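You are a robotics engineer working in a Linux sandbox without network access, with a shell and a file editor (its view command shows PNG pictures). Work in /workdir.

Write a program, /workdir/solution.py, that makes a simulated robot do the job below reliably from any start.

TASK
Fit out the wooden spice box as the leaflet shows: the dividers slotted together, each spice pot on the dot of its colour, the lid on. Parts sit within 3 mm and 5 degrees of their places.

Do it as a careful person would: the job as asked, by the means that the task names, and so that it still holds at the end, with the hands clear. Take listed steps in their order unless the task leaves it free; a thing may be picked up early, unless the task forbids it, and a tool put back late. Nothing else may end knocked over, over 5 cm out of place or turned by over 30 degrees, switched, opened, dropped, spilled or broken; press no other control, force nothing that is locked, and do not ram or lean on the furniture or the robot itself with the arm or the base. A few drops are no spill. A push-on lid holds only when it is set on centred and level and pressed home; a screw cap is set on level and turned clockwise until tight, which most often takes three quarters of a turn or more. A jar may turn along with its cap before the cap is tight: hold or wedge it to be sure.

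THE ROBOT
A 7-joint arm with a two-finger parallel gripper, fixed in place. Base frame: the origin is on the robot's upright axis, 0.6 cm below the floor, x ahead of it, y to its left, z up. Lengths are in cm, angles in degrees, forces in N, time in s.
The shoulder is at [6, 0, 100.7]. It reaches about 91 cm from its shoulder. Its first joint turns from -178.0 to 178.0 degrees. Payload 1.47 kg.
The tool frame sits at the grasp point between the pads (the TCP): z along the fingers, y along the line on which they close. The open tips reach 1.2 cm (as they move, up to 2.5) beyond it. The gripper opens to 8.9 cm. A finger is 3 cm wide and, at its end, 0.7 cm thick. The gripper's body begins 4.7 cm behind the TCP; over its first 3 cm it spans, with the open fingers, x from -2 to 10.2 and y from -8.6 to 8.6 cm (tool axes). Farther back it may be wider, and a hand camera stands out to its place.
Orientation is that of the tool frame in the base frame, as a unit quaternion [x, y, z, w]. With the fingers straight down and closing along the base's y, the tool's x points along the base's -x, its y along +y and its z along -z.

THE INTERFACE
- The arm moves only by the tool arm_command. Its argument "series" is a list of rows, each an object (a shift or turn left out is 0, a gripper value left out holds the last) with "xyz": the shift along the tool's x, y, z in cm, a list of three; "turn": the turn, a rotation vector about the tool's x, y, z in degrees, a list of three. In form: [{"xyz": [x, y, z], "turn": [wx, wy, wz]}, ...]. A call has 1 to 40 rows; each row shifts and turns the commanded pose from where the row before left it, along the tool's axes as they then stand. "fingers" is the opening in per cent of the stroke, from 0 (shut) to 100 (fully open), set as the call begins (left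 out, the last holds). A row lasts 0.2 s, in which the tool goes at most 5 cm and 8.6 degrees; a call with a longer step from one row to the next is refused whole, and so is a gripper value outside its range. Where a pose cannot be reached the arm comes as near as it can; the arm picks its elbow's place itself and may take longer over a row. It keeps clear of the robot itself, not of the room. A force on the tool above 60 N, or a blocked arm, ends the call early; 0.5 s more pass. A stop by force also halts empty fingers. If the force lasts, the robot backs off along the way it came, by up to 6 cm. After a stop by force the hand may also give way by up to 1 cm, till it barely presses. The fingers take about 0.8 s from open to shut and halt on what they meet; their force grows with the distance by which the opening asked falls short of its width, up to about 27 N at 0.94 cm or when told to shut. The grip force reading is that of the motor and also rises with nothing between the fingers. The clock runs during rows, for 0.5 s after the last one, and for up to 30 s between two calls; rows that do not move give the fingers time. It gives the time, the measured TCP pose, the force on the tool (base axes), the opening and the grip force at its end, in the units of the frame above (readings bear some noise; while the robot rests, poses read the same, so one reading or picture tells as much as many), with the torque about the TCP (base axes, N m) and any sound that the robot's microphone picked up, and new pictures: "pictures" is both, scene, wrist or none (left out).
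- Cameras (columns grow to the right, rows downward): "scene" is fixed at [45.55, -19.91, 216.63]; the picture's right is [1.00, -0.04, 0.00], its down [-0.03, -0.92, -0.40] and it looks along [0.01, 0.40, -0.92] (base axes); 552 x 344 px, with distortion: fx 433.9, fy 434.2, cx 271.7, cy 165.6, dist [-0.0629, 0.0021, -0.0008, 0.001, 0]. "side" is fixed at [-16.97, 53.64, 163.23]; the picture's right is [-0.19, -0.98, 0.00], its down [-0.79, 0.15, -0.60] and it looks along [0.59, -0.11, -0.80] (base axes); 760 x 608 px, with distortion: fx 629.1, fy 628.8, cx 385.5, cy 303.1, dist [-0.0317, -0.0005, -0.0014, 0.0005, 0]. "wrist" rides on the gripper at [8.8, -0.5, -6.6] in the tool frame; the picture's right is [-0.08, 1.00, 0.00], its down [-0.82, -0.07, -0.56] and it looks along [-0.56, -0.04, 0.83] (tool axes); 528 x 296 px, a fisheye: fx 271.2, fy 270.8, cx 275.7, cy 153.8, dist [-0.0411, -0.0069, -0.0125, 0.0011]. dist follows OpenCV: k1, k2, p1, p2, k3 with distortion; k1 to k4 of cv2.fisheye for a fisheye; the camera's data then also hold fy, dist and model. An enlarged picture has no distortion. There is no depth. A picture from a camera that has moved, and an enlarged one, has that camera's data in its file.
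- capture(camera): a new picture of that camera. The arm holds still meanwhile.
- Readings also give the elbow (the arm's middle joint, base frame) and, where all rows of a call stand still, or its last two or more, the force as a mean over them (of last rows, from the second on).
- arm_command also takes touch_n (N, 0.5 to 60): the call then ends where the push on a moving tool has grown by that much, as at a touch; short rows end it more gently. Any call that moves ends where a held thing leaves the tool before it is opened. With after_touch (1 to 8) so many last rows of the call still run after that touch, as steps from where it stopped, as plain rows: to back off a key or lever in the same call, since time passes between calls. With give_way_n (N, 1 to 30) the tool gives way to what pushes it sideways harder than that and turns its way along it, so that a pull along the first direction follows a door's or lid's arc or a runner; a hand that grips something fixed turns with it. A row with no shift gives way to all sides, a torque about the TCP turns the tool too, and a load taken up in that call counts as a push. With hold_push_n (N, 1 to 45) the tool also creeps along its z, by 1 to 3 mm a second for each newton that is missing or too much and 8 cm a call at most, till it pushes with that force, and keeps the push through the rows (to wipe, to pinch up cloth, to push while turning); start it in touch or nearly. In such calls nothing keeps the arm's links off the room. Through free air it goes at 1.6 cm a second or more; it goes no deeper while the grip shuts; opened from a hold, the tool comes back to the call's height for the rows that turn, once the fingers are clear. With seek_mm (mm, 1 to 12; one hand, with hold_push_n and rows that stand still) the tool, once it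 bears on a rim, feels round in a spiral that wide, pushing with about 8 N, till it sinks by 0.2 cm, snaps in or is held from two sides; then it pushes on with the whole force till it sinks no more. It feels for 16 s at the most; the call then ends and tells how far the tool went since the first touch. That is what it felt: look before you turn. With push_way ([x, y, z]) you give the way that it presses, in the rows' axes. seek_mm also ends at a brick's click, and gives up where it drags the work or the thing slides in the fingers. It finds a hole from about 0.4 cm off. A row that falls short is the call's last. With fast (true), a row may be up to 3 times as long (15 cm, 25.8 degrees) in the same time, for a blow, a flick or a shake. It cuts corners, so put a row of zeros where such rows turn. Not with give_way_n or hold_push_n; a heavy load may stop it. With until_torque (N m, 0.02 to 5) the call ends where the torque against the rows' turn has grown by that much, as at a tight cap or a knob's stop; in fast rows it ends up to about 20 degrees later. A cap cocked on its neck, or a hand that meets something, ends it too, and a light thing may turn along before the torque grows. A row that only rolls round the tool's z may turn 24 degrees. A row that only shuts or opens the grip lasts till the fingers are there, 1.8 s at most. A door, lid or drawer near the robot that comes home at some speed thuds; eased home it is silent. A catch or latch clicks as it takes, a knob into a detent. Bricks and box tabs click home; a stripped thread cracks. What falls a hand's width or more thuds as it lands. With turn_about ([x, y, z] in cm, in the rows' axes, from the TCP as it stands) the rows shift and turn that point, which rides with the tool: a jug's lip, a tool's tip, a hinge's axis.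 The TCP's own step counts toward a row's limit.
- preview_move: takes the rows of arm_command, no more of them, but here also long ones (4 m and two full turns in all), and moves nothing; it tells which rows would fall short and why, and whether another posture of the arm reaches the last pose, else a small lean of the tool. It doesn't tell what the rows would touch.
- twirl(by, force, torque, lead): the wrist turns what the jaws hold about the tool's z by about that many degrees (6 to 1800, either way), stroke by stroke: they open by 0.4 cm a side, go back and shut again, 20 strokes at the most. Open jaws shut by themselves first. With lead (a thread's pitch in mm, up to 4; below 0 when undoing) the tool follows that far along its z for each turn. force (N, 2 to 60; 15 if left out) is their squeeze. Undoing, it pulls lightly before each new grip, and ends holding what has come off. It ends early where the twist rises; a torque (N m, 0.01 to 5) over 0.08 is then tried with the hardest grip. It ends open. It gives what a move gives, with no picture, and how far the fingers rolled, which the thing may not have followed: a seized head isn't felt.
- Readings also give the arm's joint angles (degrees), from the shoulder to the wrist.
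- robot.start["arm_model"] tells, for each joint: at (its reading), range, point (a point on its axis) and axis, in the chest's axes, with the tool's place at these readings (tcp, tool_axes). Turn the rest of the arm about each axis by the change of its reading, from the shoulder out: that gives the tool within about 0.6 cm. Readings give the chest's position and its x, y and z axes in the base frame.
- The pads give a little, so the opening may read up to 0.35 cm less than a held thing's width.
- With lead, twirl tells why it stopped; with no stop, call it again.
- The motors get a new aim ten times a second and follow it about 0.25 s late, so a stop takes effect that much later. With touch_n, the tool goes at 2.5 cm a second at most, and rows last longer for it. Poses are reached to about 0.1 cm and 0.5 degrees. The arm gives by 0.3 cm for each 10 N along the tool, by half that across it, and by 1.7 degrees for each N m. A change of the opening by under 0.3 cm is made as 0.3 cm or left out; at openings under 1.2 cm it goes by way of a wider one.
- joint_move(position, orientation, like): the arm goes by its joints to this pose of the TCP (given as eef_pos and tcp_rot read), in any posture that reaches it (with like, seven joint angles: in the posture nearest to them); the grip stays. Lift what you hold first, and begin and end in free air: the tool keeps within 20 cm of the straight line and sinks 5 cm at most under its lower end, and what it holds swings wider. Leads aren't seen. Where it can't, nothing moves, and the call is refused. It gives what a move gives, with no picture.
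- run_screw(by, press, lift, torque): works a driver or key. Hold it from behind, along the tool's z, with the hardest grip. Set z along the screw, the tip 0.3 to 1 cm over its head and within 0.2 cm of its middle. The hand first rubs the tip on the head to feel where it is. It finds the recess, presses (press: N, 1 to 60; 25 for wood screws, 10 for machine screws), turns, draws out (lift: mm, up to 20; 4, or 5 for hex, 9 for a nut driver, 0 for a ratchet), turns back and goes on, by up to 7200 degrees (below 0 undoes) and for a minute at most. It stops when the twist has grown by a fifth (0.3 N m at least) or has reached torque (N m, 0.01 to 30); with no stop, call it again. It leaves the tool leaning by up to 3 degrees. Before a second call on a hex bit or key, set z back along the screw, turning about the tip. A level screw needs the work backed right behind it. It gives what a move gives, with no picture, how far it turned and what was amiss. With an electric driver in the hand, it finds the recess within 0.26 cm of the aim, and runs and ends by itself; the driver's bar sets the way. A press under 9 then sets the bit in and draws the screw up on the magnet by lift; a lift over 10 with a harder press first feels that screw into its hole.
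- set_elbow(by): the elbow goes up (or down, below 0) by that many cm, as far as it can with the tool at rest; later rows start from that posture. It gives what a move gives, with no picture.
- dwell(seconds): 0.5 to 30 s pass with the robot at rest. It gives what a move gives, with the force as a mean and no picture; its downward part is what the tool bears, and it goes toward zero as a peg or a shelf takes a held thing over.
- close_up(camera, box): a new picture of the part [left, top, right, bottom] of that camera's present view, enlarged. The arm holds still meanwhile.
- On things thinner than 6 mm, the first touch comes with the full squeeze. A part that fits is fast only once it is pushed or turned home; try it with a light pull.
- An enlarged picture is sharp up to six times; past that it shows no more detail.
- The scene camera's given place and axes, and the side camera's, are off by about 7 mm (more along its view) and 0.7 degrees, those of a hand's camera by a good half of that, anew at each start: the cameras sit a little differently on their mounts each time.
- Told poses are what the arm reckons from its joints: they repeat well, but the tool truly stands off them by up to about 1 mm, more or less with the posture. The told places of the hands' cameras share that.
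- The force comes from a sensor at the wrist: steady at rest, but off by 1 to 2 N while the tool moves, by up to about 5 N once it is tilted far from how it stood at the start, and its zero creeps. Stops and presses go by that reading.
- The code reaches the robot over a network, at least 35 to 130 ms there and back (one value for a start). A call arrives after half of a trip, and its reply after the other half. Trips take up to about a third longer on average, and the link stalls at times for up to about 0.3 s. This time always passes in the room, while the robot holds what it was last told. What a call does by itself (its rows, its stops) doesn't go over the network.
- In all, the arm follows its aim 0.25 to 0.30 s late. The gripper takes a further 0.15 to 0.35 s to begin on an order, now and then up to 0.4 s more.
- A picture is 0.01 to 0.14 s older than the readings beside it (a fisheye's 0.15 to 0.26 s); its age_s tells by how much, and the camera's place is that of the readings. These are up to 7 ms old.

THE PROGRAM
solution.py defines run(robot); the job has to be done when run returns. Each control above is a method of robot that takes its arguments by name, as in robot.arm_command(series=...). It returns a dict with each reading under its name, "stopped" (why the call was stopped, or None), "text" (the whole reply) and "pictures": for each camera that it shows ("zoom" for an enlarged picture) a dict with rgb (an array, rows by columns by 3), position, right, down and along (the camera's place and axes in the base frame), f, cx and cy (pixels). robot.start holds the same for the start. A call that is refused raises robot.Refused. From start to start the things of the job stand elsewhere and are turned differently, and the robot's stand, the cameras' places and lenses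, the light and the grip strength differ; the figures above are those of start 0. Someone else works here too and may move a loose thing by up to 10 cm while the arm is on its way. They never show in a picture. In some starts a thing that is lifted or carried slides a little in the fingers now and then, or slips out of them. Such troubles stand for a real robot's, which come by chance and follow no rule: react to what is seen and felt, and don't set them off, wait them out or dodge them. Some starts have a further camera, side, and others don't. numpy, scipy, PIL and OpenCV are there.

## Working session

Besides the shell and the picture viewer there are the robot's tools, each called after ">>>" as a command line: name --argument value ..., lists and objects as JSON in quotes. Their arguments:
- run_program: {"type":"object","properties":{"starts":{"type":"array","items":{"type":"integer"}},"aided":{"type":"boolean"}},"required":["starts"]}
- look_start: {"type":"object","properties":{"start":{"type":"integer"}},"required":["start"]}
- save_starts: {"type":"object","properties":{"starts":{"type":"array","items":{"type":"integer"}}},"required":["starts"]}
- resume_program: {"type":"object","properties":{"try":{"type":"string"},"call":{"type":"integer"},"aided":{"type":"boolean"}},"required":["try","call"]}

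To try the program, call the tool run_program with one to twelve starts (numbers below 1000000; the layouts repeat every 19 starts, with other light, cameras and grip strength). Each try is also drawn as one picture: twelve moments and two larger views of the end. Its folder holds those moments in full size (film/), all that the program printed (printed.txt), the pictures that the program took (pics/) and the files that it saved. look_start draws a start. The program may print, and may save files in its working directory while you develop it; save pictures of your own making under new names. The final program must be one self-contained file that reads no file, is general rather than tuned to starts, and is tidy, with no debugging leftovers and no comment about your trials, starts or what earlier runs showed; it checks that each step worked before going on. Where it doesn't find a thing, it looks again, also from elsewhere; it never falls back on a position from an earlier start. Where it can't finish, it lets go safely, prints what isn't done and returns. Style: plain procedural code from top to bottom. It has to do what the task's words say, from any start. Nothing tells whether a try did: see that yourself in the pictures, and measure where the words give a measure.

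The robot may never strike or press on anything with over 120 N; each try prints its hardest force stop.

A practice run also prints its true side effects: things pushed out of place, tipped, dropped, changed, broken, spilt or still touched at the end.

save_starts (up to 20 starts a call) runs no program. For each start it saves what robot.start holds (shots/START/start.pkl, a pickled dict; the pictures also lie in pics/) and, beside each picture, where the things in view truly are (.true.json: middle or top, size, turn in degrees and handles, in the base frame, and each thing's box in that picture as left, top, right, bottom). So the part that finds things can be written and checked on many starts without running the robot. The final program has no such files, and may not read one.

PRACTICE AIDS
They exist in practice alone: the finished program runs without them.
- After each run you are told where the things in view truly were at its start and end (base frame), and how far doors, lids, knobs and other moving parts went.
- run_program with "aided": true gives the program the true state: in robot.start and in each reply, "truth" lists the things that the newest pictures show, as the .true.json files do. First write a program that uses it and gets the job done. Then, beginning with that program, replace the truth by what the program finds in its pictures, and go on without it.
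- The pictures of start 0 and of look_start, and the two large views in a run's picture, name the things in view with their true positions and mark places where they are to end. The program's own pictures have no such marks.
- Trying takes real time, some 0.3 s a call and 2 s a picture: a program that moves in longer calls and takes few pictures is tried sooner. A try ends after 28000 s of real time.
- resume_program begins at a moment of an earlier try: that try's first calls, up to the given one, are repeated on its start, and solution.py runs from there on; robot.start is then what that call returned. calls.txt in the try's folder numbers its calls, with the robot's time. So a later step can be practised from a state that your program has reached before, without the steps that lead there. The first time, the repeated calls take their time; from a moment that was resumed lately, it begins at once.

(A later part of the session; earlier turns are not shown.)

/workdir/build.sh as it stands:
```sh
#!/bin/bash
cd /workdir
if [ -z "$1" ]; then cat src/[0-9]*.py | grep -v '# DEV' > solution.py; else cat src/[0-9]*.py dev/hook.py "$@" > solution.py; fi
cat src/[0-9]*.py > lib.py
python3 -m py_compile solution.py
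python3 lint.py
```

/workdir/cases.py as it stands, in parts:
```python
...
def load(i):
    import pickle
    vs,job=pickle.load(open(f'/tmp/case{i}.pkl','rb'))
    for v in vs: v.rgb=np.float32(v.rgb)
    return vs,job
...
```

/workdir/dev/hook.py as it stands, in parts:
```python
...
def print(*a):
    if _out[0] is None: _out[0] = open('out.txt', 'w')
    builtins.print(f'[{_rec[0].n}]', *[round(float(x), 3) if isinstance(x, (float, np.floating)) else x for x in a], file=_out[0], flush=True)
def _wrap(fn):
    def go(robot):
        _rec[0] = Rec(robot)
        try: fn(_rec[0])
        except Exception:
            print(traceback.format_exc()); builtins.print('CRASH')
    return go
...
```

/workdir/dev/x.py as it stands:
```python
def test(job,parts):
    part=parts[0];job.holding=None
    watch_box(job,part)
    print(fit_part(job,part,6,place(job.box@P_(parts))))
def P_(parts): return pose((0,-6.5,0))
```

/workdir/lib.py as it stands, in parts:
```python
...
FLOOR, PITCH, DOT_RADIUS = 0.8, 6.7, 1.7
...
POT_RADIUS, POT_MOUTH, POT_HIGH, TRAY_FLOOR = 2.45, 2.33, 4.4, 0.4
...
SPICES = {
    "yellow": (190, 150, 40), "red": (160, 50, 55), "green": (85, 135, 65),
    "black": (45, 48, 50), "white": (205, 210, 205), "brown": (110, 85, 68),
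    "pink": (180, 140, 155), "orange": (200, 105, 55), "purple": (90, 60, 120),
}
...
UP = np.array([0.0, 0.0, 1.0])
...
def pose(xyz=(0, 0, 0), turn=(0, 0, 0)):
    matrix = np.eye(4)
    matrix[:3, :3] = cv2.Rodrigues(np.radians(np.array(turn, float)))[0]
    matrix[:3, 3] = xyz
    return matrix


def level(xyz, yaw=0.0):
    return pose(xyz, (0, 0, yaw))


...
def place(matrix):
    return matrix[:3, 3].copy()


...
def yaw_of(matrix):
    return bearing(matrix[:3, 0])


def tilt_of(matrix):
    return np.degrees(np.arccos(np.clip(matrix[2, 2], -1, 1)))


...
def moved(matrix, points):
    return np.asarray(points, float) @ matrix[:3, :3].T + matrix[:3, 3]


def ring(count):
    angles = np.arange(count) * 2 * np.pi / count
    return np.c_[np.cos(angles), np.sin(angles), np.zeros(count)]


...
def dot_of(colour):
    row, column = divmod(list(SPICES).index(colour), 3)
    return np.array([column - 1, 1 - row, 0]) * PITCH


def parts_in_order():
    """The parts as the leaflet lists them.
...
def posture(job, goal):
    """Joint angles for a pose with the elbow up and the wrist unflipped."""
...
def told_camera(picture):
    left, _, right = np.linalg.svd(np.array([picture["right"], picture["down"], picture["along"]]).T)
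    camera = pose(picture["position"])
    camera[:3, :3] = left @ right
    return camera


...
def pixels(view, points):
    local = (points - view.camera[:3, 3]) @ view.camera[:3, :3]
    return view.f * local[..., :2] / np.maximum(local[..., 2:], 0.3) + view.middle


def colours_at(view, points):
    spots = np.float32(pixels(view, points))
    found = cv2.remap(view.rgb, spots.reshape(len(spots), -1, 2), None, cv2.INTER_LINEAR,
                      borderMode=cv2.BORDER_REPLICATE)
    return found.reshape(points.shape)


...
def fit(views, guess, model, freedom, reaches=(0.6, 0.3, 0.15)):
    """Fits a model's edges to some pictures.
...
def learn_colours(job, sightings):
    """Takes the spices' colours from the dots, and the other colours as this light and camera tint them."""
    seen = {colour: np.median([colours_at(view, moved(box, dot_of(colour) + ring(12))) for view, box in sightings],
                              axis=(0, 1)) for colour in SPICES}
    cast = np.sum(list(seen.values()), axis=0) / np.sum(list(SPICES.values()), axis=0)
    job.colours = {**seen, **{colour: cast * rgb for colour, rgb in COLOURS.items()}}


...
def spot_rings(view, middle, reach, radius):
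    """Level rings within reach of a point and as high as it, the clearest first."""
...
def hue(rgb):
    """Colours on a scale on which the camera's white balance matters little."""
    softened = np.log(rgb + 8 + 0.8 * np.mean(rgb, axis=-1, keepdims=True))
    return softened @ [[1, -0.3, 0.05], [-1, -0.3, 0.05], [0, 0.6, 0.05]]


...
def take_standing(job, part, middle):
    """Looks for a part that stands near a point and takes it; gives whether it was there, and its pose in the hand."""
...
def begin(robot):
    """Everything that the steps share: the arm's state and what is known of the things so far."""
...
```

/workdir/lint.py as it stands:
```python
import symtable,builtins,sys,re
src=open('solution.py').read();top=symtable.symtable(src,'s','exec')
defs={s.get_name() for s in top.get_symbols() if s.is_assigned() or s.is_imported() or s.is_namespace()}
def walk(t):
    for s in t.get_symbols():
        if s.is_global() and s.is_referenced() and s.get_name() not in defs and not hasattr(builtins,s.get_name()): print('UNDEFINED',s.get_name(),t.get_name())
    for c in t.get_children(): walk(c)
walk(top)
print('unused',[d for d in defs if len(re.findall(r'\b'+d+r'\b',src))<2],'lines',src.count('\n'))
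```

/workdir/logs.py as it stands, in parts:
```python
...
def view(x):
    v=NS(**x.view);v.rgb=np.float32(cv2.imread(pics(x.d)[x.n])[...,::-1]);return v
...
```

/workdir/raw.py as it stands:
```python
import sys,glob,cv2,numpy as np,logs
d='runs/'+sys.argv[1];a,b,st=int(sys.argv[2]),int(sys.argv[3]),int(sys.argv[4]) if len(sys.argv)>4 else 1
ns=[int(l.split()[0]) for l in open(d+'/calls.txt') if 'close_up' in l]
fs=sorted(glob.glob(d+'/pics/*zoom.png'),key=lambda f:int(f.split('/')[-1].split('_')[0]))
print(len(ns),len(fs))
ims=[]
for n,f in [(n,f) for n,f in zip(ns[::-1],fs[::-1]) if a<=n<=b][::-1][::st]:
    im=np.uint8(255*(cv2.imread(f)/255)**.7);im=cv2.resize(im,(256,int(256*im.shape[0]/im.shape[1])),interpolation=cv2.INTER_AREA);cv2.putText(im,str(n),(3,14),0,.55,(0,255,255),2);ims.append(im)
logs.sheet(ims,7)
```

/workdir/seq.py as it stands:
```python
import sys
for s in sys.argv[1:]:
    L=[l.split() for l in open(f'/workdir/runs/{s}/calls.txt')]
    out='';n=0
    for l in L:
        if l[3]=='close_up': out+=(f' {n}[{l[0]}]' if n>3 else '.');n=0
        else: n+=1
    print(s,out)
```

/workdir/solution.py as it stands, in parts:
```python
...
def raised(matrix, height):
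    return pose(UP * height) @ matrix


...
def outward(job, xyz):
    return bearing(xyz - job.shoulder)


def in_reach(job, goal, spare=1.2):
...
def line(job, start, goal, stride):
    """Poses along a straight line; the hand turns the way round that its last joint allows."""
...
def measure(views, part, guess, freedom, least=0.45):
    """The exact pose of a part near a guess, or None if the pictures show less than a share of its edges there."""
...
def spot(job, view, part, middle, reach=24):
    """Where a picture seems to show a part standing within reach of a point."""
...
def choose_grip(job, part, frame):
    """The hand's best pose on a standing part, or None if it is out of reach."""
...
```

```bash
cd /workdir && ls runs/032_start6000 && cat > /tmp/chk.py <<'EOF'
import numpy as np
D={
6000:([52.3,21.8,0,-40],[(54.5,24.3),(49.8,23.9),(50.1,19.2),(54.9,19.6)],[(51.6,31.2),(56.7,26.9),(61.8,22.6),(47.3,26.1),(52.4,21.8),(57.4,17.4),(43.0,21.1),(48.1,16.7),(53.0,12.3)],(52.4,21.8)),
6001:([49.9,-8.5,0,-84],[(53.2,-8.1),(49.5,-5.1),(46.6,-8.8),(50.3,-11.8)],[(55.8,-1.0),(56.5,-7.7),(57.4,-14.3),(49.1,-1.9),(50.0,-8.5),(50.7,-15.1),(42.5,-2.6),(43.3,-9.2),(44.0,-15.9)],(50.0,-8.5)),
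6002:([44.3,36.1,0,-39],[(42.2,33.5),(41.7,38.2),(46.4,38.7),(46.9,33.9)],[(43.5,45.4),(48.6,41.1),(53.8,37.0),(39.1,40.3),(44.5,36.0),(49.6,31.9),(34.9,35.1),(40.1,30.9),(45.4,26.7)],(44.4,36.1)),
6003:([55.6,31.4,0,-45],[(53.2,29.1),(57.9,29.1),(57.9,33.8),(53.2,33.8)],[(55.5,40.9),(60.3,36.2),(65.1,31.5),(50.8,36.0),(55.6,31.4),(60.3,26.7),(46.1,31.3),(50.9,26.7),(55.7,22.0)],(55.6,31.5)),
6004:([53.1,39.2,0,-45],[(55.5,41.6),(50.8,41.5),(50.8,36.8),(55.5,36.8)],[(53.1,48.8),(57.9,44.0),(62.8,39.1),(48.4,43.8),(53.2,39.1),(57.9,34.4),(43.7,39.1),(48.3,34.4),(53.1,29.6)],(53.2,39.2)),
6005:([62.1,21.6,0,-37],[(64.1,24.3),(59.4,23.7),(60.1,19.0),(64.8,19.6)],[(60.8,31.1),(66.2,27.0),(71.4,23.0),(56.8,25.7),(62.2,21.7),(67.4,17.6),(52.7,20.3),(58.1,16.3),(63.4,12.2)],(62.2,21.6)),
6006:([56.8,19.6,0,-42],[(54.6,17.1),(54.3,21.9),(59.0,22.1),(59.3,17.4)],[(56.3,29.1),(61.3,24.6),(66.3,20.2),(51.9,24.2),(56.8,19.6),(61.8,15.2),(47.4,19.1),(52.4,14.7),(57.3,10.2)],(56.8,19.6)),
6007:([47.5,26.4,0,-47],[(49.9,28.7),(45.2,28.8),(45.0,24.1),(49.8,24.0)],[(47.9,35.8),(52.4,31.0),(57.0,26.0),(43.0,31.4),(47.6,26.4),(52.1,21.6),(38.1,26.8),(42.6,21.9),(47.2,17.0)],(47.6,26.4)),
6008:([57.2,19.9,0,-46],[(54.8,17.6),(59.6,17.5),(59.7,22.2),(55.0,22.4)],[(57.5,29.5),(62.1,24.5),(66.7,19.7),(52.7,24.8),(57.3,20.0),(61.8,15.1),(47.8,20.2),(52.3,15.3),(57.0,10.5)],(57.3,20.0)),
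6009:([54.6,26.2,0,-49],[(52.0,24.0),(52.4,28.7),(57.1,28.4),(56.8,23.7)],[(55.2,35.6),(59.5,30.6),(64.0,25.5),(50.1,31.3),(54.6,26.3),(58.9,21.1),(45.1,26.8),(49.5,21.8),(53.8,16.7)],(54.7,26.2)),
}
for s,(b,d,p,l) in D.items():
    a=np.radians(b[3]);R=np.array([[np.cos(a),-np.sin(a)],[np.sin(a),np.cos(a)]])
    loc=lambda q:(np.array(q[:2])-b[:2])@R
    e=[np.linalg.norm(loc(q)-np.array([i%3-1,1-i//3])*6.7) for i,q in enumerate(p)]
    ed=[np.linalg.norm(np.abs(loc(q))-((0,3.35) if i%2==0 else (3.35,0))) for i,q in enumerate(d)]
    print(s,'pots',round(max(e),2),'dividers',round(max(ed),2),'lid',round(np.linalg.norm(loc(l)),2))
EOF
python3 /tmp/chk.py; python3 seq.py $(cd runs; ls -d 032_*)
```

```text
calls.txt
film
film.png
pics
printed.txt
solution.py
6000 pots 0.19 dividers 0.09 lid 0.1
6001 pots 0.21 dividers 0.08 lid 0.1
6002 pots 0.23 dividers 0.09 lid 0.1
6003 pots 0.15 dividers 0.1 lid 0.1
6004 pots 0.25 dividers 0.1 lid 0.1
6005 pots 0.14 dividers 0.09 lid 0.1
6006 pots 0.14 dividers 0.06 lid 0.0
6007 pots 0.12 dividers 0.05 lid 0.1
6008 pots 0.18 dividers 0.16 lid 0.14
6009 pots 0.16 dividers 0.07 lid 0.1
032_start6000 ........... 6[35]... 10[52]... 6[68]. 10[81]... 6[96]. 10[109]... 6[124].. 10[139].... 6[157]. 5[165]... 6[180]. 5[188]... 8[205]... 6[220]. 5[228]... 6[243] 5[249]... 6[264]. 5[272]... 6[287]. 5[295]... 6[310]. 5[318]... 6[333]. 5[341]... 6[357]. 5[365]... 6[381] 5[387].
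032_start6001 ........... 6[37].. 10[52]... 6[67]... 10[84]... 6[100]... 10[117]... 6[132].. 10[147].... 6[165] 5[171]... 6[186]. 5[194]... 6[209].. 5[219]... 6[235]. 5[243]... 6[258]. 5[266]... 6[281]. 5[289]... 6[305] 5[311]... 6[326] 5[332]... 6[348] 5[354]... 6[370].. 5[380].
032_start6002 ........... 6[35].. 10[50]... 6[65].... 10[84]... 6[99]. 10[112]... 6[127].. 10[142].... 6[159]. 5[167]... 6[183]. 5[191]... 6[206]. 5[214]... 6[230]. 5[238]... 6[253]. 5[261]... 6[276]. 5[284]... 6[299]. 5[307]... 6[322]. 5[330]... 6[346]. 5[354]... 6[369]. 5[377].
032_start6003 ........... 6[35]. 10[48]... 6[64]... 10[81]... 6[96]... 10[113]... 6[128].. 12[145].... 8[165]........... 15[206]... 6[221] 5[227].... 6[244]. 5[252]... 6[267] 5[273]... 6[289].. 5[299]... 6[314]. 5[322]... 6[337] 5[343].. 4[354]....... 6[377].. 5[387]... 6[402] 5[408]... 6[423]. 5[431]... 6[446]. 5[454].
032_start6004 ........... 6[35].. 10[50]... 6[65]... 10[82]... 6[97].. 10[112]... 8[129]......... 26[175].. 10[190].... 6[207] 5[213]... 6[228] 5[234]... 6[249]. 5[257]... 6[272]. 5[280]... 6[296].. 5[306]... 6[321] 5[327]... 6[342]. 5[350]... 6[365]. 5[373]... 6[388]. 5[396]...... 6[417]. 5[425].
032_start6005 ........... 6[35]. 10[48]... 6[63].. 10[78]... 6[93]. 10[106]... 6[123]. 10[136].... 6[154] 5[160]... 6[175] 5[181]... 6[196] 5[202]... 6[218] 5[224].... 6[241] 5[247]... 6[262] 5[268]... 6[283] 5[289]... 6[304] 5[310]... 6[326] 5[332]... 6[347] 5[353].
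032_start6006 ........... 6[35].. 10[50]... 6[65].... 10[84]... 6[99]... 10[116]... 6[131].... 10[150].... 6[167]. 5[175]... 6[191] 5[197]... 6[212] 5[218]... 6[233] 5[239]... 6[255] 5[261]... 6[276] 5[282]... 6[298]. 5[306]... 6[321]... 5[333]... 6[349]. 5[357]... 6[372].. 9[386].
032_start6007 ........... 6[35]. 10[48]... 6[64].. 10[79]... 6[94]... 10[111]... 6[126].. 10[141].... 7[159]... 6[174] 5[180]... 6[196] 5[202]... 6[217].. 5[227]... 6[242] 5[248]... 6[263]. 5[271]... 6[287]. 5[295]... 6[310] 5[316]... 6[331]. 5[339]... 6[354]. 5[362]... 6[377] 5[383].
032_start6008 ........... 6[35].. 10[50]... 6[65].. 10[80]... 6[96].. 10[111]... 6[126].. 10[141].... 6[159]. 5[167]... 6[182]. 5[190]........... 6[227] 5[233]... 6[248]. 5[256]... 6[271] 5[277]... 6[293]. 5[301]... 6[316]. 5[324]... 6[340] 5[346]... 6[361]. 5[369]... 6[384]. 5[392].
032_start6009 ........... 6[35]... 10[52]... 6[67]. 10[80]... 6[95]... 10[112]... 6[127]. 10[140].... 6[157] 5[163]... 6[178]. 5[186]... 6[202] 5[208]... 6[223].. 5[233]... 6[248] 5[254]... 6[270]. 5[278]... 6[293] 5[299]... 6[314] 5[320]... 6[335]. 5[343]... 6[359] 5[365].
```

View /workdir/runs/032_start6003/film.png

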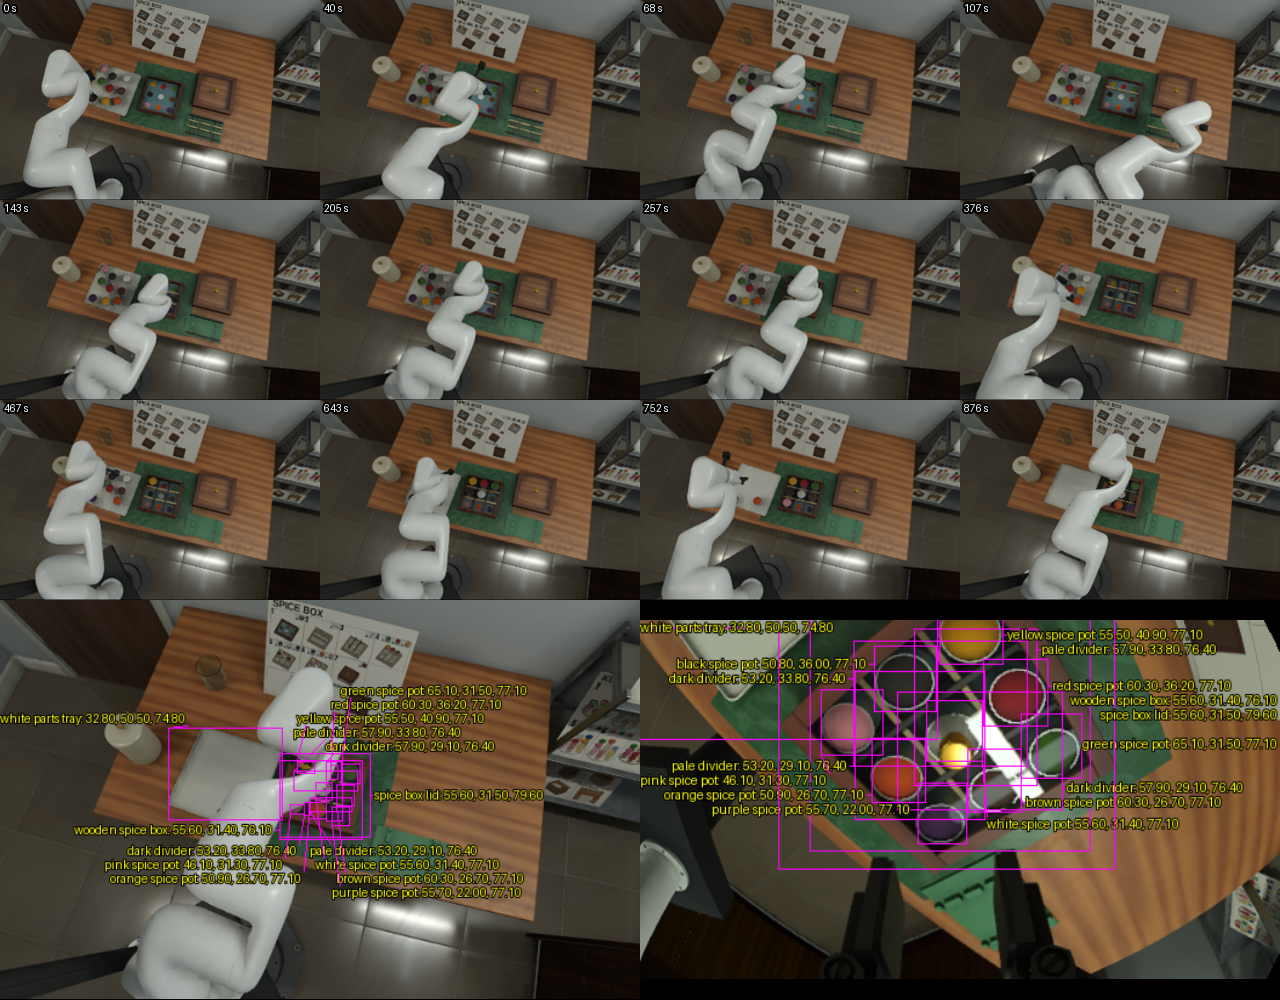

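```bash
cd /workdir && cat two.sh; sed -n '133,146p;157,168p;190,207p' runs/032_start6003/calls.txt | cut -c1-170; echo; sed -n '376,388p' runs/032_start6006/calls.txt | cut -c1-170; echo; sed -n '150,160p' runs/032_start6007/calls.txt | cut -c1-170; echo;  sed -n '196,206p' runs/032_start6000/calls.txt | cut -c1-170; ls runs/032_start6003/pics | head -5
```

```text
#!/bin/bash
i=0; for a in "$@"; do i=$((i+1)); python3 raw.py $a >/dev/null && cp pics/m.png pics/m$i.png; done
python3 -c "
import cv2,numpy as np
ims=[cv2.imread(f'pics/m{i}.png') for i in range(1,$i+1)]
w=max(i.shape[1] for i in ims)
cv2.imwrite('pics/m.png',np.vstack([np.pad(i,((0,10),(0,w-i.shape[1]),(0,0))) for i in ims]))"
133 243.9 s arm_command
134 251.0 s arm_command
135 252.1 s arm_command
136 253.8 s arm_command
137 255.5 s arm_command
138 257.2 s arm_command
139 258.9 s arm_command
140 261.9 s arm_command
141 264.6 s arm_command
142 265.9 s arm_command
143 267.1 s arm_command
144 269.7 s arm_command
145 269.8 s close_up
146 272.8 s arm_command
157 291.4 s arm_command
158 295.1 s arm_command
159 296.8 s arm_command
160 298.3 s arm_command
161 299.4 s arm_command
162 301.1 s arm_command
163 302.2 s arm_command
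164 305.7 s arm_command
165 305.9 s close_up
166 308.3 s arm_command
167 308.4 s close_up
168 311.1 s arm_command
190 351.8 s close_up
191 376.4 s arm_command
192 378.9 s arm_command
193 380.6 s arm_command
194 382.3 s arm_command
195 386.0 s arm_command
196 387.6 s arm_command
197 389.1 s arm_command
198 390.2 s arm_command
199 396.8 s arm_command
200 398.9 s arm_command
201 401.8 s arm_command
202 403.5 s arm_command
203 405.2 s arm_command
204 406.7 s arm_command
205 409.8 s arm_command
206 409.9 s close_up
207 412.9 s arm_command

376 637.6 s close_up
377 640.7 s arm_command
378 647.5 s arm_command
379 648.5 s arm_command
380 650.1 s arm_command
381 651.7 s arm_command
382 652.5 s arm_command
383 654.3 s arm_command
384 656.3 s joint_move
385 657.9 s arm_command
386 658.0 s close_up
387 663.4 s arm_command
388 663.4 s close_up

150 278.1 s arm_command
151 278.3 s close_up
152 280.1 s arm_command
153 283.9 s arm_command
154 286.0 s arm_command
155 288.5 s arm_command
156 290.1 s arm_command
157 291.2 s arm_command
158 295.7 s arm_command
159 295.8 s close_up
160 299.3 s arm_command

196 345.4 s close_up
197 347.1 s arm_command
198 350.7 s arm_command
199 352.5 s arm_command
200 353.9 s arm_command
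201 355.0 s arm_command
202 356.8 s arm_command
203 358.4 s arm_command
204 362.2 s arm_command
205 362.3 s close_up
206 365.2 s arm_command
000_scene.json
000_scene.png
000_side.json
000_side.png
000_wrist.json
```

```bash
cd /workdir && cat raw.py; ./two.sh "032_start6003 128 170" && python3 -c "
import cv2;print(cv2.imread('/workdir/pics/m.png').shape)"
```

```text
import sys,glob,cv2,numpy as np,logs
d='runs/'+sys.argv[1];a,b,st=int(sys.argv[2]),int(sys.argv[3]),int(sys.argv[4]) if len(sys.argv)>4 else 1
ns=[int(l.split()[0]) for l in open(d+'/calls.txt') if 'close_up' in l]
fs=sorted(glob.glob(d+'/pics/*zoom.png'),key=lambda f:int(f.split('/')[-1].split('_')[0]))
print(len(ns),len(fs))
ims=[]
for n,f in [(n,f) for n,f in zip(ns[::-1],fs[::-1]) if a<=n<=b][::-1][::st]:
    im=np.uint8(255*(cv2.imread(f)/255)**.7);im=cv2.resize(im,(256,int(256*im.shape[0]/im.shape[1])),interpolation=cv2.INTER_AREA);cv2.putText(im,str(n),(3,14),0,.55,(0,255,255),2);ims.append(im)
logs.sheet(ims,7)
(496, 1700, 3)
```

View /workdir/pics/m.png

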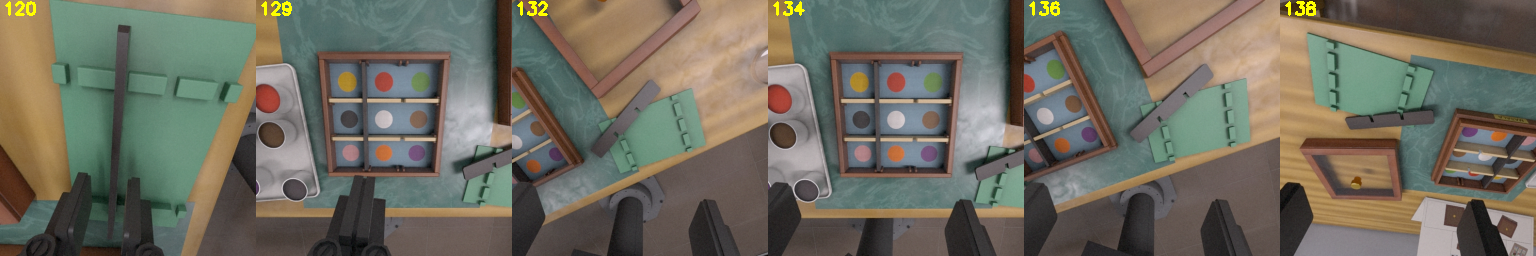

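```bash
cd /workdir && md5sum solution.py && ./two.sh "032_start6004 118 138" "032_start6000 194 212" "032_start6007 149 166" "032_start6008 190 206" "032_start6003 343 360"
```

```text
8fcf0d44ea115a7db0f0327a8d886434  solution.py
```

View /workdir/pics/m.png

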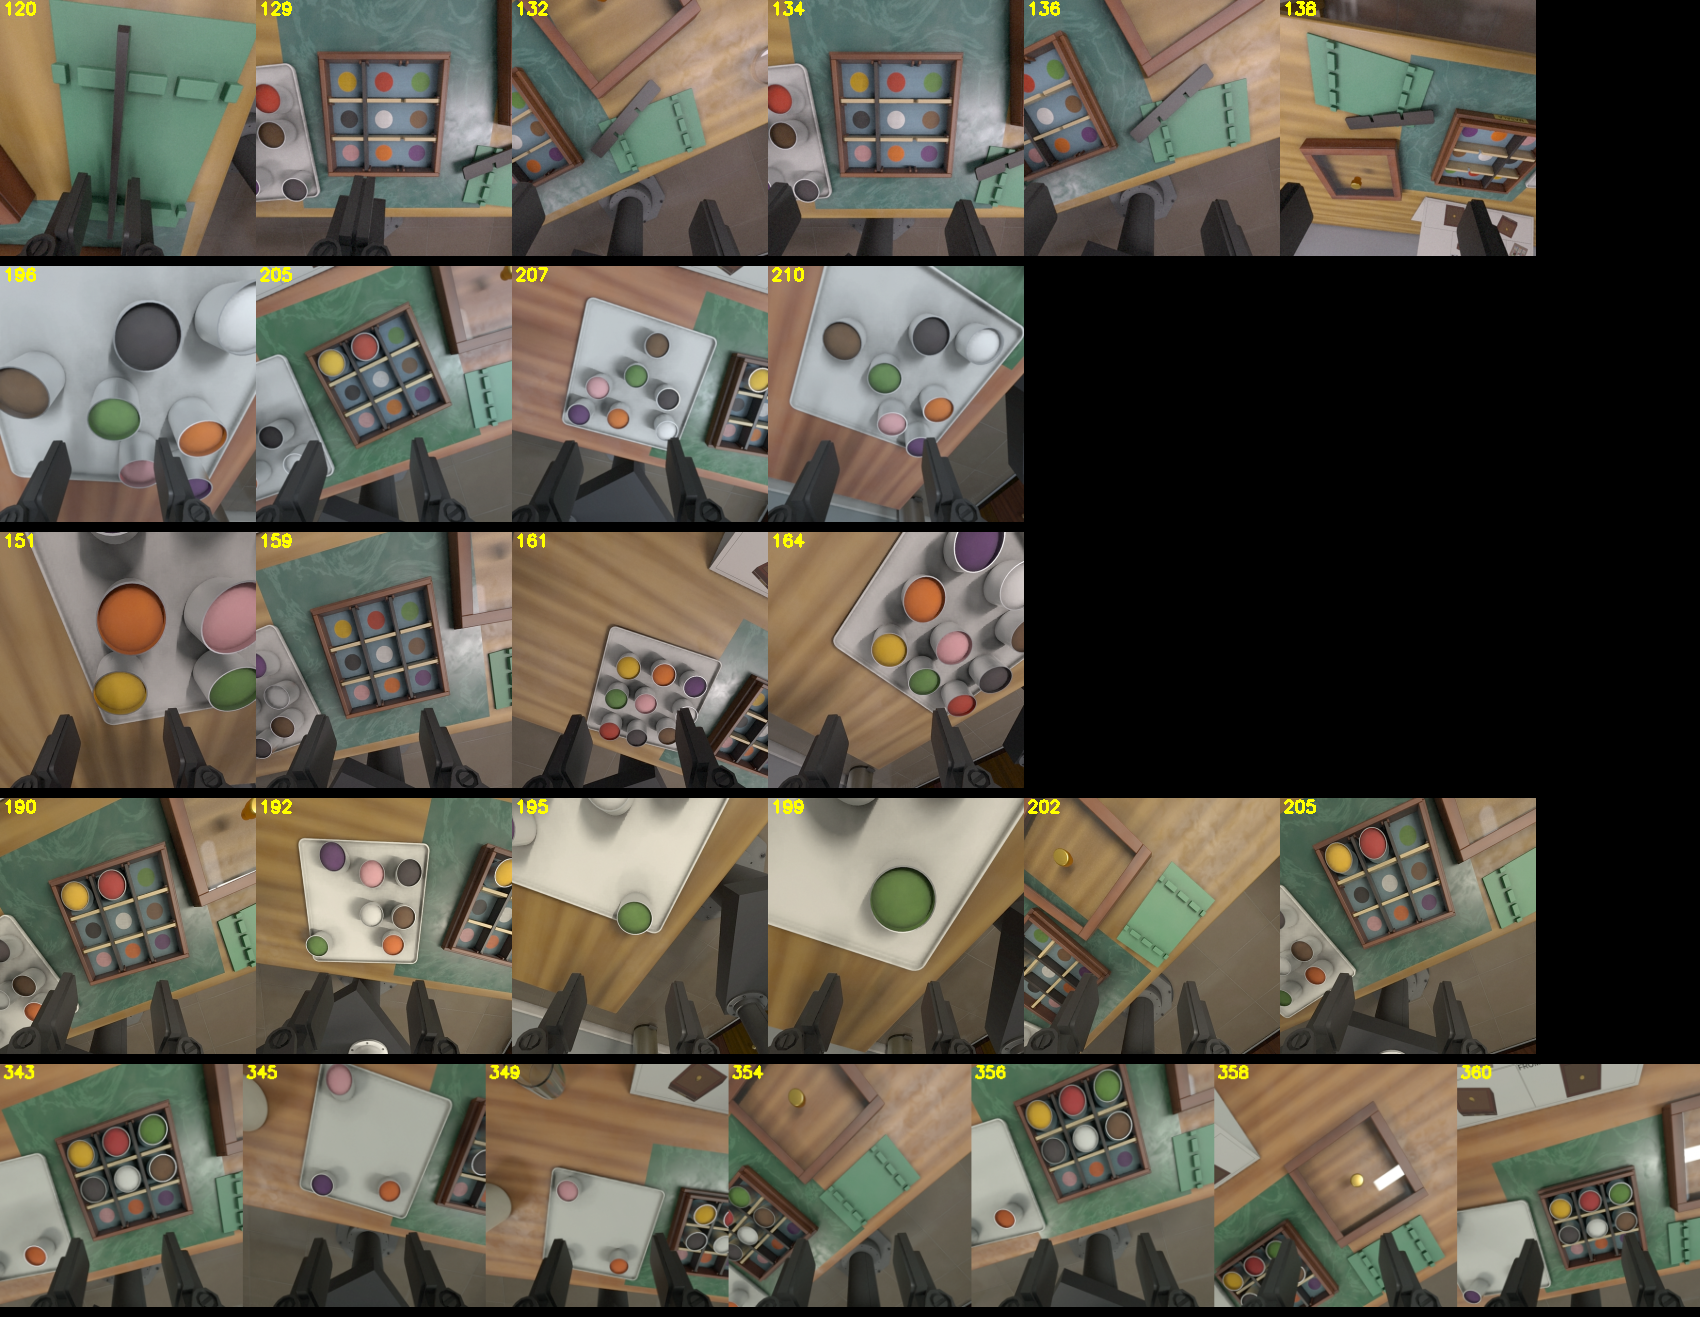

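```bash
cd /workdir && cat > /tmp/p.py <<'EOF'
import glob,json,cv2,numpy as np
from lib import *
d='runs/032_start6003'
ns=[int(l.split()[0]) for l in open(d+'/calls.txt') if 'close_up' in l]
fs=sorted(glob.glob(d+'/pics/*zoom.png'),key=lambda f:int(f.split('/')[-1].split('_')[0]))
F=dict(zip(ns[::-1],fs[::-1]))
def V(n):
    j=json.load(open(F[n][:-3]+'json'))
    return SimpleNamespace(rgb=np.float32(cv2.imread(F[n])[...,::-1]),camera=told_camera(j),f=j['f'],middle=np.array([j['cx'],j['cy']]),fingers=[])
print(ns[:12],json.load(open(F[349][:-3]+'json')).keys())
job=SimpleNamespace()
box=level((55.2,31.2,76.1-1.2),-45)
S=[]
for n in ns[1:7]:
    v=V(n);b,(s,)=fit([v],box,dot_edges,(3,3,3,2,2,5),(1.2,.6,.3,.2));print(n,s);S.append((v,b))
learn_colours(job,S)
print({k:np.round(v) for k,v in job.colours.items()})
for n in [n for n in ns if 343<n<372]:
    v=V(n);mid=np.array([33,55,76.7+2.2])
    pots=spot_rings(v,mid,24,POT_MOUTH+.03)
    spice = np.vstack([ring(12) * 0.6, ring(12) * 1.2]) - UP * 0.3
    print(n)
    for p in pots:
        c=np.median(colours_at(v,moved(p,spice)),axis=0)
        g={k:norm(hue(c)-hue(job.colours[k])) for k in SPICES}
        print('   ',np.round(place(p),1),np.round(c),[(k,round(float(g[k]),2)) for k in sorted(g,key=g.get)[:2]])
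EOF
PYTHONPATH=.:$PYTHONPATH python3 /tmp/p.py 2>&1 | cut -c1-260
```

```text
[4, 6, 8, 10, 13, 16, 18, 20, 22, 25, 28, 35] dict_keys(['position', 'right', 'down', 'along', 'f', 'cx', 'cy', 'age_s'])
6 1.0
8 1.0
10 1.0
13 1.0
16 1.0
18 1.0
{'yellow': array([141., 105.,  21.], dtype=float32), 'red': array([129.,  37.,  35.], dtype=float32), 'green': array([61., 91., 37.], dtype=float32), 'black': array([34., 34., 31.], dtype=float32), 'white': array([175., 178., 165.], dtype=float32), 'brown': ar
345
    [31.4 40.8 78.9] [146.  62.  27.] [('orange', 0.03), ('red', 0.21)]
    [19.9 49.6 78.9] [52. 33. 57.] [('purple', 0.04), ('pink', 0.2)]
    [34.  63.2 78.9] [143.  95.  97.] [('pink', 0.04), ('brown', 0.14)]
349
    [31.4 40.8 78.9] [147.  62.  27.] [('orange', 0.03), ('red', 0.2)]
    [33.9 63.2 78.9] [144.  96.  98.] [('pink', 0.04), ('brown', 0.14)]
354
356
    [31.2 41.1 78.9] [132.  55.  24.] [('orange', 0.05), ('red', 0.2)]
358
360
    [19.5 50.  78.9] [52. 33. 57.] [('purple', 0.04), ('pink', 0.2)]
362
    [19.9 49.8 78.9] [53. 33. 58.] [('purple', 0.03), ('pink', 0.2)]
    [31.4 40.8 78.9] [152.  65.  29.] [('orange', 0.03), ('red', 0.21)]
364
    [31.4 40.8 78.9] [166.  71.  32.] [('orange', 0.02), ('red', 0.21)]
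    [33.9 63.4 78.9] [162. 108. 110.] [('pink', 0.04), ('brown', 0.15)]
367
    [34.5 63.8 78.9] [158. 106. 108.] [('pink', 0.03), ('brown', 0.15)]
370
    [34.5 63.9 78.9] [148.  99. 101.] [('pink', 0.04), ('brown', 0.14)]
```

```bash
cd /workdir && sed -n '343,378p' runs/032_start6003/calls.txt | tr '\n' ';'; echo; cat runs/032_start6003/printed.txt | tail -5; grep -c joint_move runs/032_*/calls.txt; cat dev/hook.py | head -60; cat dev/full.py
```

```text
343 667.7 s close_up;344 670.7 s arm_command;345 670.8 s close_up;346 672.9 s arm_command;347 675.1 s joint_move;348 676.8 s arm_command;349 676.9 s close_up;350 678.6 s arm_command;351 682.1 s arm_command;352 683.2 s arm_command;353 688.0 s arm_command;354 688.1 s close_up;355 691.4 s arm_command;356 691.5 s close_up;357 694.8 s arm_command;358 695.0 s close_up;359 698.1 s arm_command;360 698.2 s close_up;361 701.7 s arm_command;362 701.9 s close_up;363 704.8 s arm_command;364 704.9 s close_up;365 706.7 s arm_command;366 711.8 s arm_command;367 711.9 s close_up;368 713.9 s arm_command;369 715.8 s arm_command;370 715.9 s close_up;371 717.7 s arm_command;372 721.4 s arm_command;373 723.7 s arm_command;374 725.1 s arm_command;375 726.2 s arm_command;376 730.5 s arm_command;377 730.7 s close_up;378 732.4 s arm_command;
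The spice box is fitted out.
runs/032_start6000/calls.txt:5
runs/032_start6001/calls.txt:8
runs/032_start6002/calls.txt:4
runs/032_start6003/calls.txt:5
runs/032_start6004/calls.txt:3
runs/032_start6005/calls.txt:5
runs/032_start6006/calls.txt:6
runs/032_start6007/calls.txt:4
runs/032_start6008/calls.txt:8
runs/032_start6009/calls.txt:4

import pickle, traceback, builtins
np.set_printoptions(precision=2, suppress=True, linewidth=200)
class _P(pickle.Pickler):
    def reducer_override(s, o):
        if isinstance(o, np.ndarray) and o.size > 50000: return (int, (0,))
        return NotImplemented
def _dump(o, f): _P(f).dump(o)
class Rec:
    def __init__(s, r):
        s.r = r; s.start = r.start; s.Refused = r.Refused; s.n = 0
        s.f = open('log.pkl', 'wb'); s.put('start', {}, r.start)
    def put(s, name, k, r):
        d = dict(r); d['pictures'] = {c: {a: b for a, b in p.items() if a != 'rgb'} for c, p in r.get('pictures', {}).items()}
        _dump((name, k, d), s.f); s.f.flush()
    def __getattr__(s, name):
        def call(**k):
            s.n += 1
            try: r = getattr(s.r, name)(**k)
            except s.Refused as e:
                s.put(name, k, {'refused': str(e)}); print('REFUSED', name, e); raise
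            s.put(name, k, r)
            odd = [l for l in r['text'].split('\n') if name != 'close_up' and not l.startswith(('stops so far', 'mean force', 'time', 'eef', 'tcp', 'force', 'wrist_t', 'width', 'grip_f', 'joint', 'elbow', 'chest')) and 'as much as was asked' not in l]
            if odd: print('  !!', odd)
            return r
        return call
_rec = [None]; _out = [None]
def print(*a):
    if _out[0] is None: _out[0] = open('out.txt', 'w')
    builtins.print(f'[{_rec[0].n}]', *[round(float(x), 3) if isinstance(x, (float, np.floating)) else x for x in a], file=_out[0], flush=True)
def _wrap(fn):
    def go(robot):
        _rec[0] = Rec(robot)
        try: fn(_rec[0])
        except Exception:
            print(traceback.format_exc()); builtins.print('CRASH')
    return go
_fit = fit; _ff = [None]; _views = {}
def fit(views, guess, model, freedom, reaches=(0.6, 0.3, 0.15)):
    r = _fit(views, guess, model, freedom, reaches)
    if _ff[0] is None: _ff[0] = open('fits.pkl', 'wb')
    import sys
    L = sys._getframe(1).f_locals
    for view, share in zip(views, r[1]):
        _dump(dict(n=view.n, ns=[v.n for v in views], who=sys._getframe(1).f_code.co_name, by=sys._getframe(2).f_code.co_name, view={k: v for k, v in vars(view).items() if k != 'rgb'}, guess=guess, freedom=freedom, pose=r[0], share=share, edges=np.float32(model(view, r[0])),
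                     part=L.get('part'), job={k: v for k, v in vars(L['job']).items() if k in ('box', 'table', 'colours')} if 'job' in L else None), _ff[0]); _ff[0].flush()
    return r
_close_up = close_up
def close_up(*a):
    v = _close_up(*a); v.n = _rec[0].n
    return v
_look = look
def look(job, *a):
    v = _look(job, *a)
    with open('views.pkl', 'ab') as f: _dump(({k: x for k, x in vars(v).items() if k != 'rgb'}, {k: x for k, x in vars(job).items() if k not in ('robot', 'readings')}), f)
    return v
run = _wrap(run)
```

```bash
cd /workdir && ls -t dev; for f in $(ls -t dev | head -4); do echo "== $f"; [ $f != hook.py ] && [ $f != drop.py ] && cut -c1-220 dev/$f | head -30; done; cat res.py | cut -c1-220
```

```text
box.py
far.py
div.py
hook.py
_state.py
x.py
drop.py
full.py
survey.py
== box.py
_rng=[None]
def _jolt(job,p,tag):
    if _rng[0] is None: _rng[0]=np.random.default_rng(int(abs(job.robot.start['pictures']['wrist']['f'])*1000))
    r=_rng[0]
    if r.random()<p:
        d=r.uniform(2,10);a=r.uniform(0,360)
        job.box=job.box@pose(level((0,0,0),a)[:3,0]*d);print('EVENT JOLT',tag,round(d,1))
_put=put_in
def put_in(job,part,held):
    _jolt(job,dict(divider=.3,pot=.25,lid=.9)[part.kind],'carry '+part.colour);return _put(job,part,held)
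_watch=watch_box
def watch_box(job,part):
    _jolt(job,.15,'watch '+part.colour);return _watch(job,part)
run=_wrap(run)
== far.py

def run(robot):
    st=robot.arm_command(series=[{}],pictures="wrist")
    robot.start={**robot.start,**st}
    job=begin(robot)
    job.camera_error=np.array([[0.9999897467937502, 0.003619558255935067, 0.0027212323317411143, 0.24487351643579525], [-0.0036323958299771266, 0.9999822280099422, 0.004727511481369485, -0.7154761028802709], [-0.00270407
    job.colours={k:np.array(v) for k,v in {'yellow': [126.58984375, 96.0244140625, 19.638671875], 'red': [116.17578125, 33.8212890625, 30.08251953125], 'green': [54.8125, 81.228515625, 36.609375], 'black': [30.2934570312
    parts=parts_in_order()
    for p in parts: p.sits=p.seat
    job.fitted=parts[:-1]
    print(watch_box(job,parts[-2]),fit_part(job,parts[-1],12))
run=_wrap(run)
== div.py
P_DROP=dict(divider=.6,pot=.5,lid=.9);MOST_SEARCHES=14
def fit_pots(job,pots): return False
_arm={'n':None,'done':set()};_rng=[None]
_pick=pick_up
def pick_up(job,part,*a):
    if _rng[0] is None: _rng[0]=np.random.default_rng(int(abs(job.robot.start['pictures']['wrist']['f'])*1000))
    _arm['n']=None
    if part.name not in _arm['done']:
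        _arm['done'].add(part.name)
        if _rng[0].random()<P_DROP[part.kind]: _arm['n']=int(_rng[0].integers(7,22));_arm['part']=part
    return _pick(job,part,*a)
_follow=follow
def follow(job,path,**o):
    if _arm['n'] is None or o or not holds(job): return _follow(job,path,**o)
    k=_arm['n']
    if k>=len(path): _arm['n']-=len(path);return _follow(job,path)
    _arm['n']=None
    if k: _follow(job,path[:k])
    _follow(job,path[k:k+3],fingers=100*(job.holding+.45)/OPEN)
    _follow(job,[job.aim]*5)
    _follow(job,[job.aim]*5,fingers=0)
    p=_arm['part'];T=[t for t in job.readings.get('truth',[]) if p.kind in t['name'] and (p.colour in t['name'] or p.kind=='lid')]
    print('EVENT INJ',p.name.split()[-2:][0],*[f"{np.round(moved(inv(job.box),t['centre']),1).tolist()}t{t['tilt']}".replace(' ','') for t in sorted(T,key=lambda t:norm(t['centre']-place(job.tool))-t['tilt'])[:1]])
    return False
run=_wrap(run)
== hook.py
"""python3 res.py RUN VIEW_N dev/x.py : dev build that restores the job from that view and calls test(job, parts)"""
import sys,pickle,base64,logs,os
V=logs.views('runs/'+sys.argv[1]);j=V[max(n for n in V if n<=int(sys.argv[2]))][1]
open('dev/_state.py','w').write(f'''
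import base64
def run(robot):
    job = SimpleNamespace(holding=None,left_at=None,sources={{'divider':[],'pot':[],'lid':[]}},chance=np.random.default_rng(0))
    vars(job).update(pickle.loads(base64.b64decode({base64.b64encode(pickle.dumps(j))!r})))
    job.robot = robot
    if 'wrist' not in robot.start.get('pictures', {{}}): robot.start['pictures'] = robot.capture(camera='wrist')['pictures']
    note(job, robot.dwell(seconds=0.5))
    parts = parts_in_order(); names = [p.name for p in job.fitted]
    test(job, [p for p in parts if p.name not in names])
run = _wrap(run)
''')
os.system(f'./build.sh {sys.argv[3]} dev/_state.py')
```

```bash
cd /workdir && cat >> /tmp/p.py <<'EOF'
dots = np.array([dot_of(colour) for colour in SPICES])
def misses(values):
    error, b = pose(values[:3], values[3:6]), box @ level(values[6:9], values[9])
    return np.concatenate([values[:6] / 2] + [(pixels(view, moved(view.camera @ inv(view.camera @ error) @ b, dots)) - pixels(view, moved(seen, dots))).ravel() for view, seen in S])
r=least_squares(misses,np.zeros(10),loss='soft_l1');print(r.x,r.fun.std())
open('dev/pink.py','w').write(f'''
def run(robot):
    st=robot.arm_command(series=[{{}}],pictures="wrist")
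    robot.start={{**robot.start,**st}}
    job=begin(robot)
    job.camera_error=np.array({pose(r.x[:3],r.x[3:6]).tolist()})
    job.box=np.array({(box@level(r.x[6:9],r.x[9])).tolist()});job.table=job.box[2,3]-FLOOR
    job.colours={{k:np.array(v) for k,v in { {k:v.tolist() for k,v in job.colours.items()} }.items()}}
    parts=parts_in_order()
    for p in parts: p.sits=p.seat
    job.fitted=parts[:10]
    global travel
    _t=travel
    def travel(job,goal):
        a=np.round(job.readings["joint angles"]).tolist()
        ok=_t(job,goal);print('travel',ok,place(goal),round(yaw_of(goal)),round(180-tilt_of(goal)),a,np.round(job.readings["joint angles"]).tolist(),np.round(posture(job,goal)).tolist());return ok
    print(take_standing(job,parts[10],moved(job.box,(-28,12,3)))[0])
run=_wrap(run)
''')
EOF
PYTHONPATH=.:$PYTHONPATH python3 /tmp/p.py 2>&1 | tail -3 | cut -c1-200; ./build.sh dev/pink.py
```

```text
    [34.5 63.9 78.9] [148.  99. 101.] [('pink', 0.04), ('brown', 0.14)]
[ 0.19876772 -0.32697084  0.03324028 -0.02883784  0.21564904  0.02643041
 -0.09232033 -0.06798787  0.03298287  0.41776573] 0.11952928354166104
unused ['_views'] lines 1693
```

>>> resume_program --try "032_start6003" --call 345

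```text
start 6003: the simulator could not run this start; take another
```

```bash
cd /workdir && ./build.sh && md5sum solution.py && ls shots | tr '\n' ' ' && cat >> /tmp/p.py <<'EOF'
print('-----')
import pickle
st=pickle.load(open('shots/18/start.pkl','rb'))
J=begin(SimpleNamespace(start=st))
w=json.load(open(d+'/pics/000_wrist.json'))
J.camera_error=pose(r.x[:3],r.x[3:6]);J.box=box@level(r.x[6:9],r.x[9]);J.table=J.box[2,3]-FLOOR;J.colours=job.colours
parts=parts_in_order()
for p in parts: p.sits=p.seat
J.fitted=parts[:10];part=parts[10]
for n,lo in ((345,(-28,-8,3)),(349,(-28,12,3)),(364,(-25,9,3))):
    v=V(n);J.tool=J.aim=v.tool=v.camera@inv(J.mount);v.camera=v.camera@J.camera_error
    print(n,'tool',np.round(place(v.tool),1),round(yaw_of(v.tool)),round(180-tilt_of(v.tool)),'out',round(outward(J,place(v.tool))),np.round(posture(J,v.tool)))
    for f in spot(J,v,part,moved(J.box,lo)):
        f=measure([v],part,f,(.3,.3,0,0,0,0),.25)
        if f is None: continue
        g=choose_grip(J,part,f);up=next(up for up in (14, 12, 10, 7) if in_reach(J, raised(g, up), 0.4))
        print('  grip',np.round(place(g),1),round(yaw_of(g)),round(180-tilt_of(g)),up,np.round(posture(J,raised(g,up))))
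        P=line(J,J.aim,raised(g,up),4.5)
        print('  spare',[max([s for s in np.arange(-3,20,.2) if in_reach(J,q,s)]).round(1).item() for q in P])
EOF
PYTHONPATH=.:$PYTHONPATH python3 /tmp/p.py 2>&1 | sed -n '/-----/,$p' | cut -c1-260
```

```text
unused ['run'] lines 1593
8fcf0d44ea115a7db0f0327a8d886434  solution.py
0 1 10 100 101 102 103 104 105 106 107 108 109 11 110 111 112 113 114 115 116 117 118 12 13 14 15 16 17 18 2 3 4 5 6 7 8 9 -----
345 tool [ 27.5  44.  106.5] 61 13 out 64 [ 60.  -7.   1. 112.   8.  65.  -3.]
  pots 3 [0.04, 0.03, 0.04]
  see pink pot 0.9670744407527592 [0.01011158 0.0228427  0.        ] [0. 0. 0.]
  grip [34.3 63.2 80.2] -54 0 14 [ 66.  55.  -0.  39.   0.  86. 120.]
  spare [17.8, 17.2, 16.6, 15.8, 15.0, 14.0, 13.0, 12.0, 10.8, 9.8, 8.6, 7.6, 6.4, 5.4, 4.4, 3.4, 2.4, 1.4, 0.6]
349 tool [ 41.3  58.3 106.4] 56 13 out 59 [56. 37.  1. 52.  6. 80. -0.]
  pots 3 [0.02, 0.03, 0.04]
  see pink pot 0.9967386008939576 [-0.11991219 -0.01724422  0.        ] [0. 0. 0.]
  grip [34.3 63.3 80.2] -54 0 14 [ 66.  55.  -0.  38.   0.  87. 120.]
  spare [2.2, 2.4, 2.6, 2.4, 2.4, 2.2, 2.0, 1.8, 1.6, 1.4, 1.2, 0.8, 0.8, 0.6, 0.4, 0.4, 0.4, 0.4]
364 tool [ 41.3  54.2 106.4] 54 13 out 57 [54. 26.  1. 69.  6. 73. -1.]
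  pots 5 [0.05, 0.03, 0.02, 0.04, 0.12]
  see pink pot 0.9994156520539206 [-0.04511672 -0.0243731   0.        ] [0. 0. 0.]
  grip [34.3 63.3 80.2] -54 0 14 [ 66.  55.  -0.  38.   0.  87. 120.]
  spare [5.2, 5.2, 5.2, 5.0, 4.8, 4.4, 4.0, 3.6, 3.2, 2.8, 2.4, 2.0, 1.6, 1.4, 1.0, 0.8, 0.6, 0.4]
```

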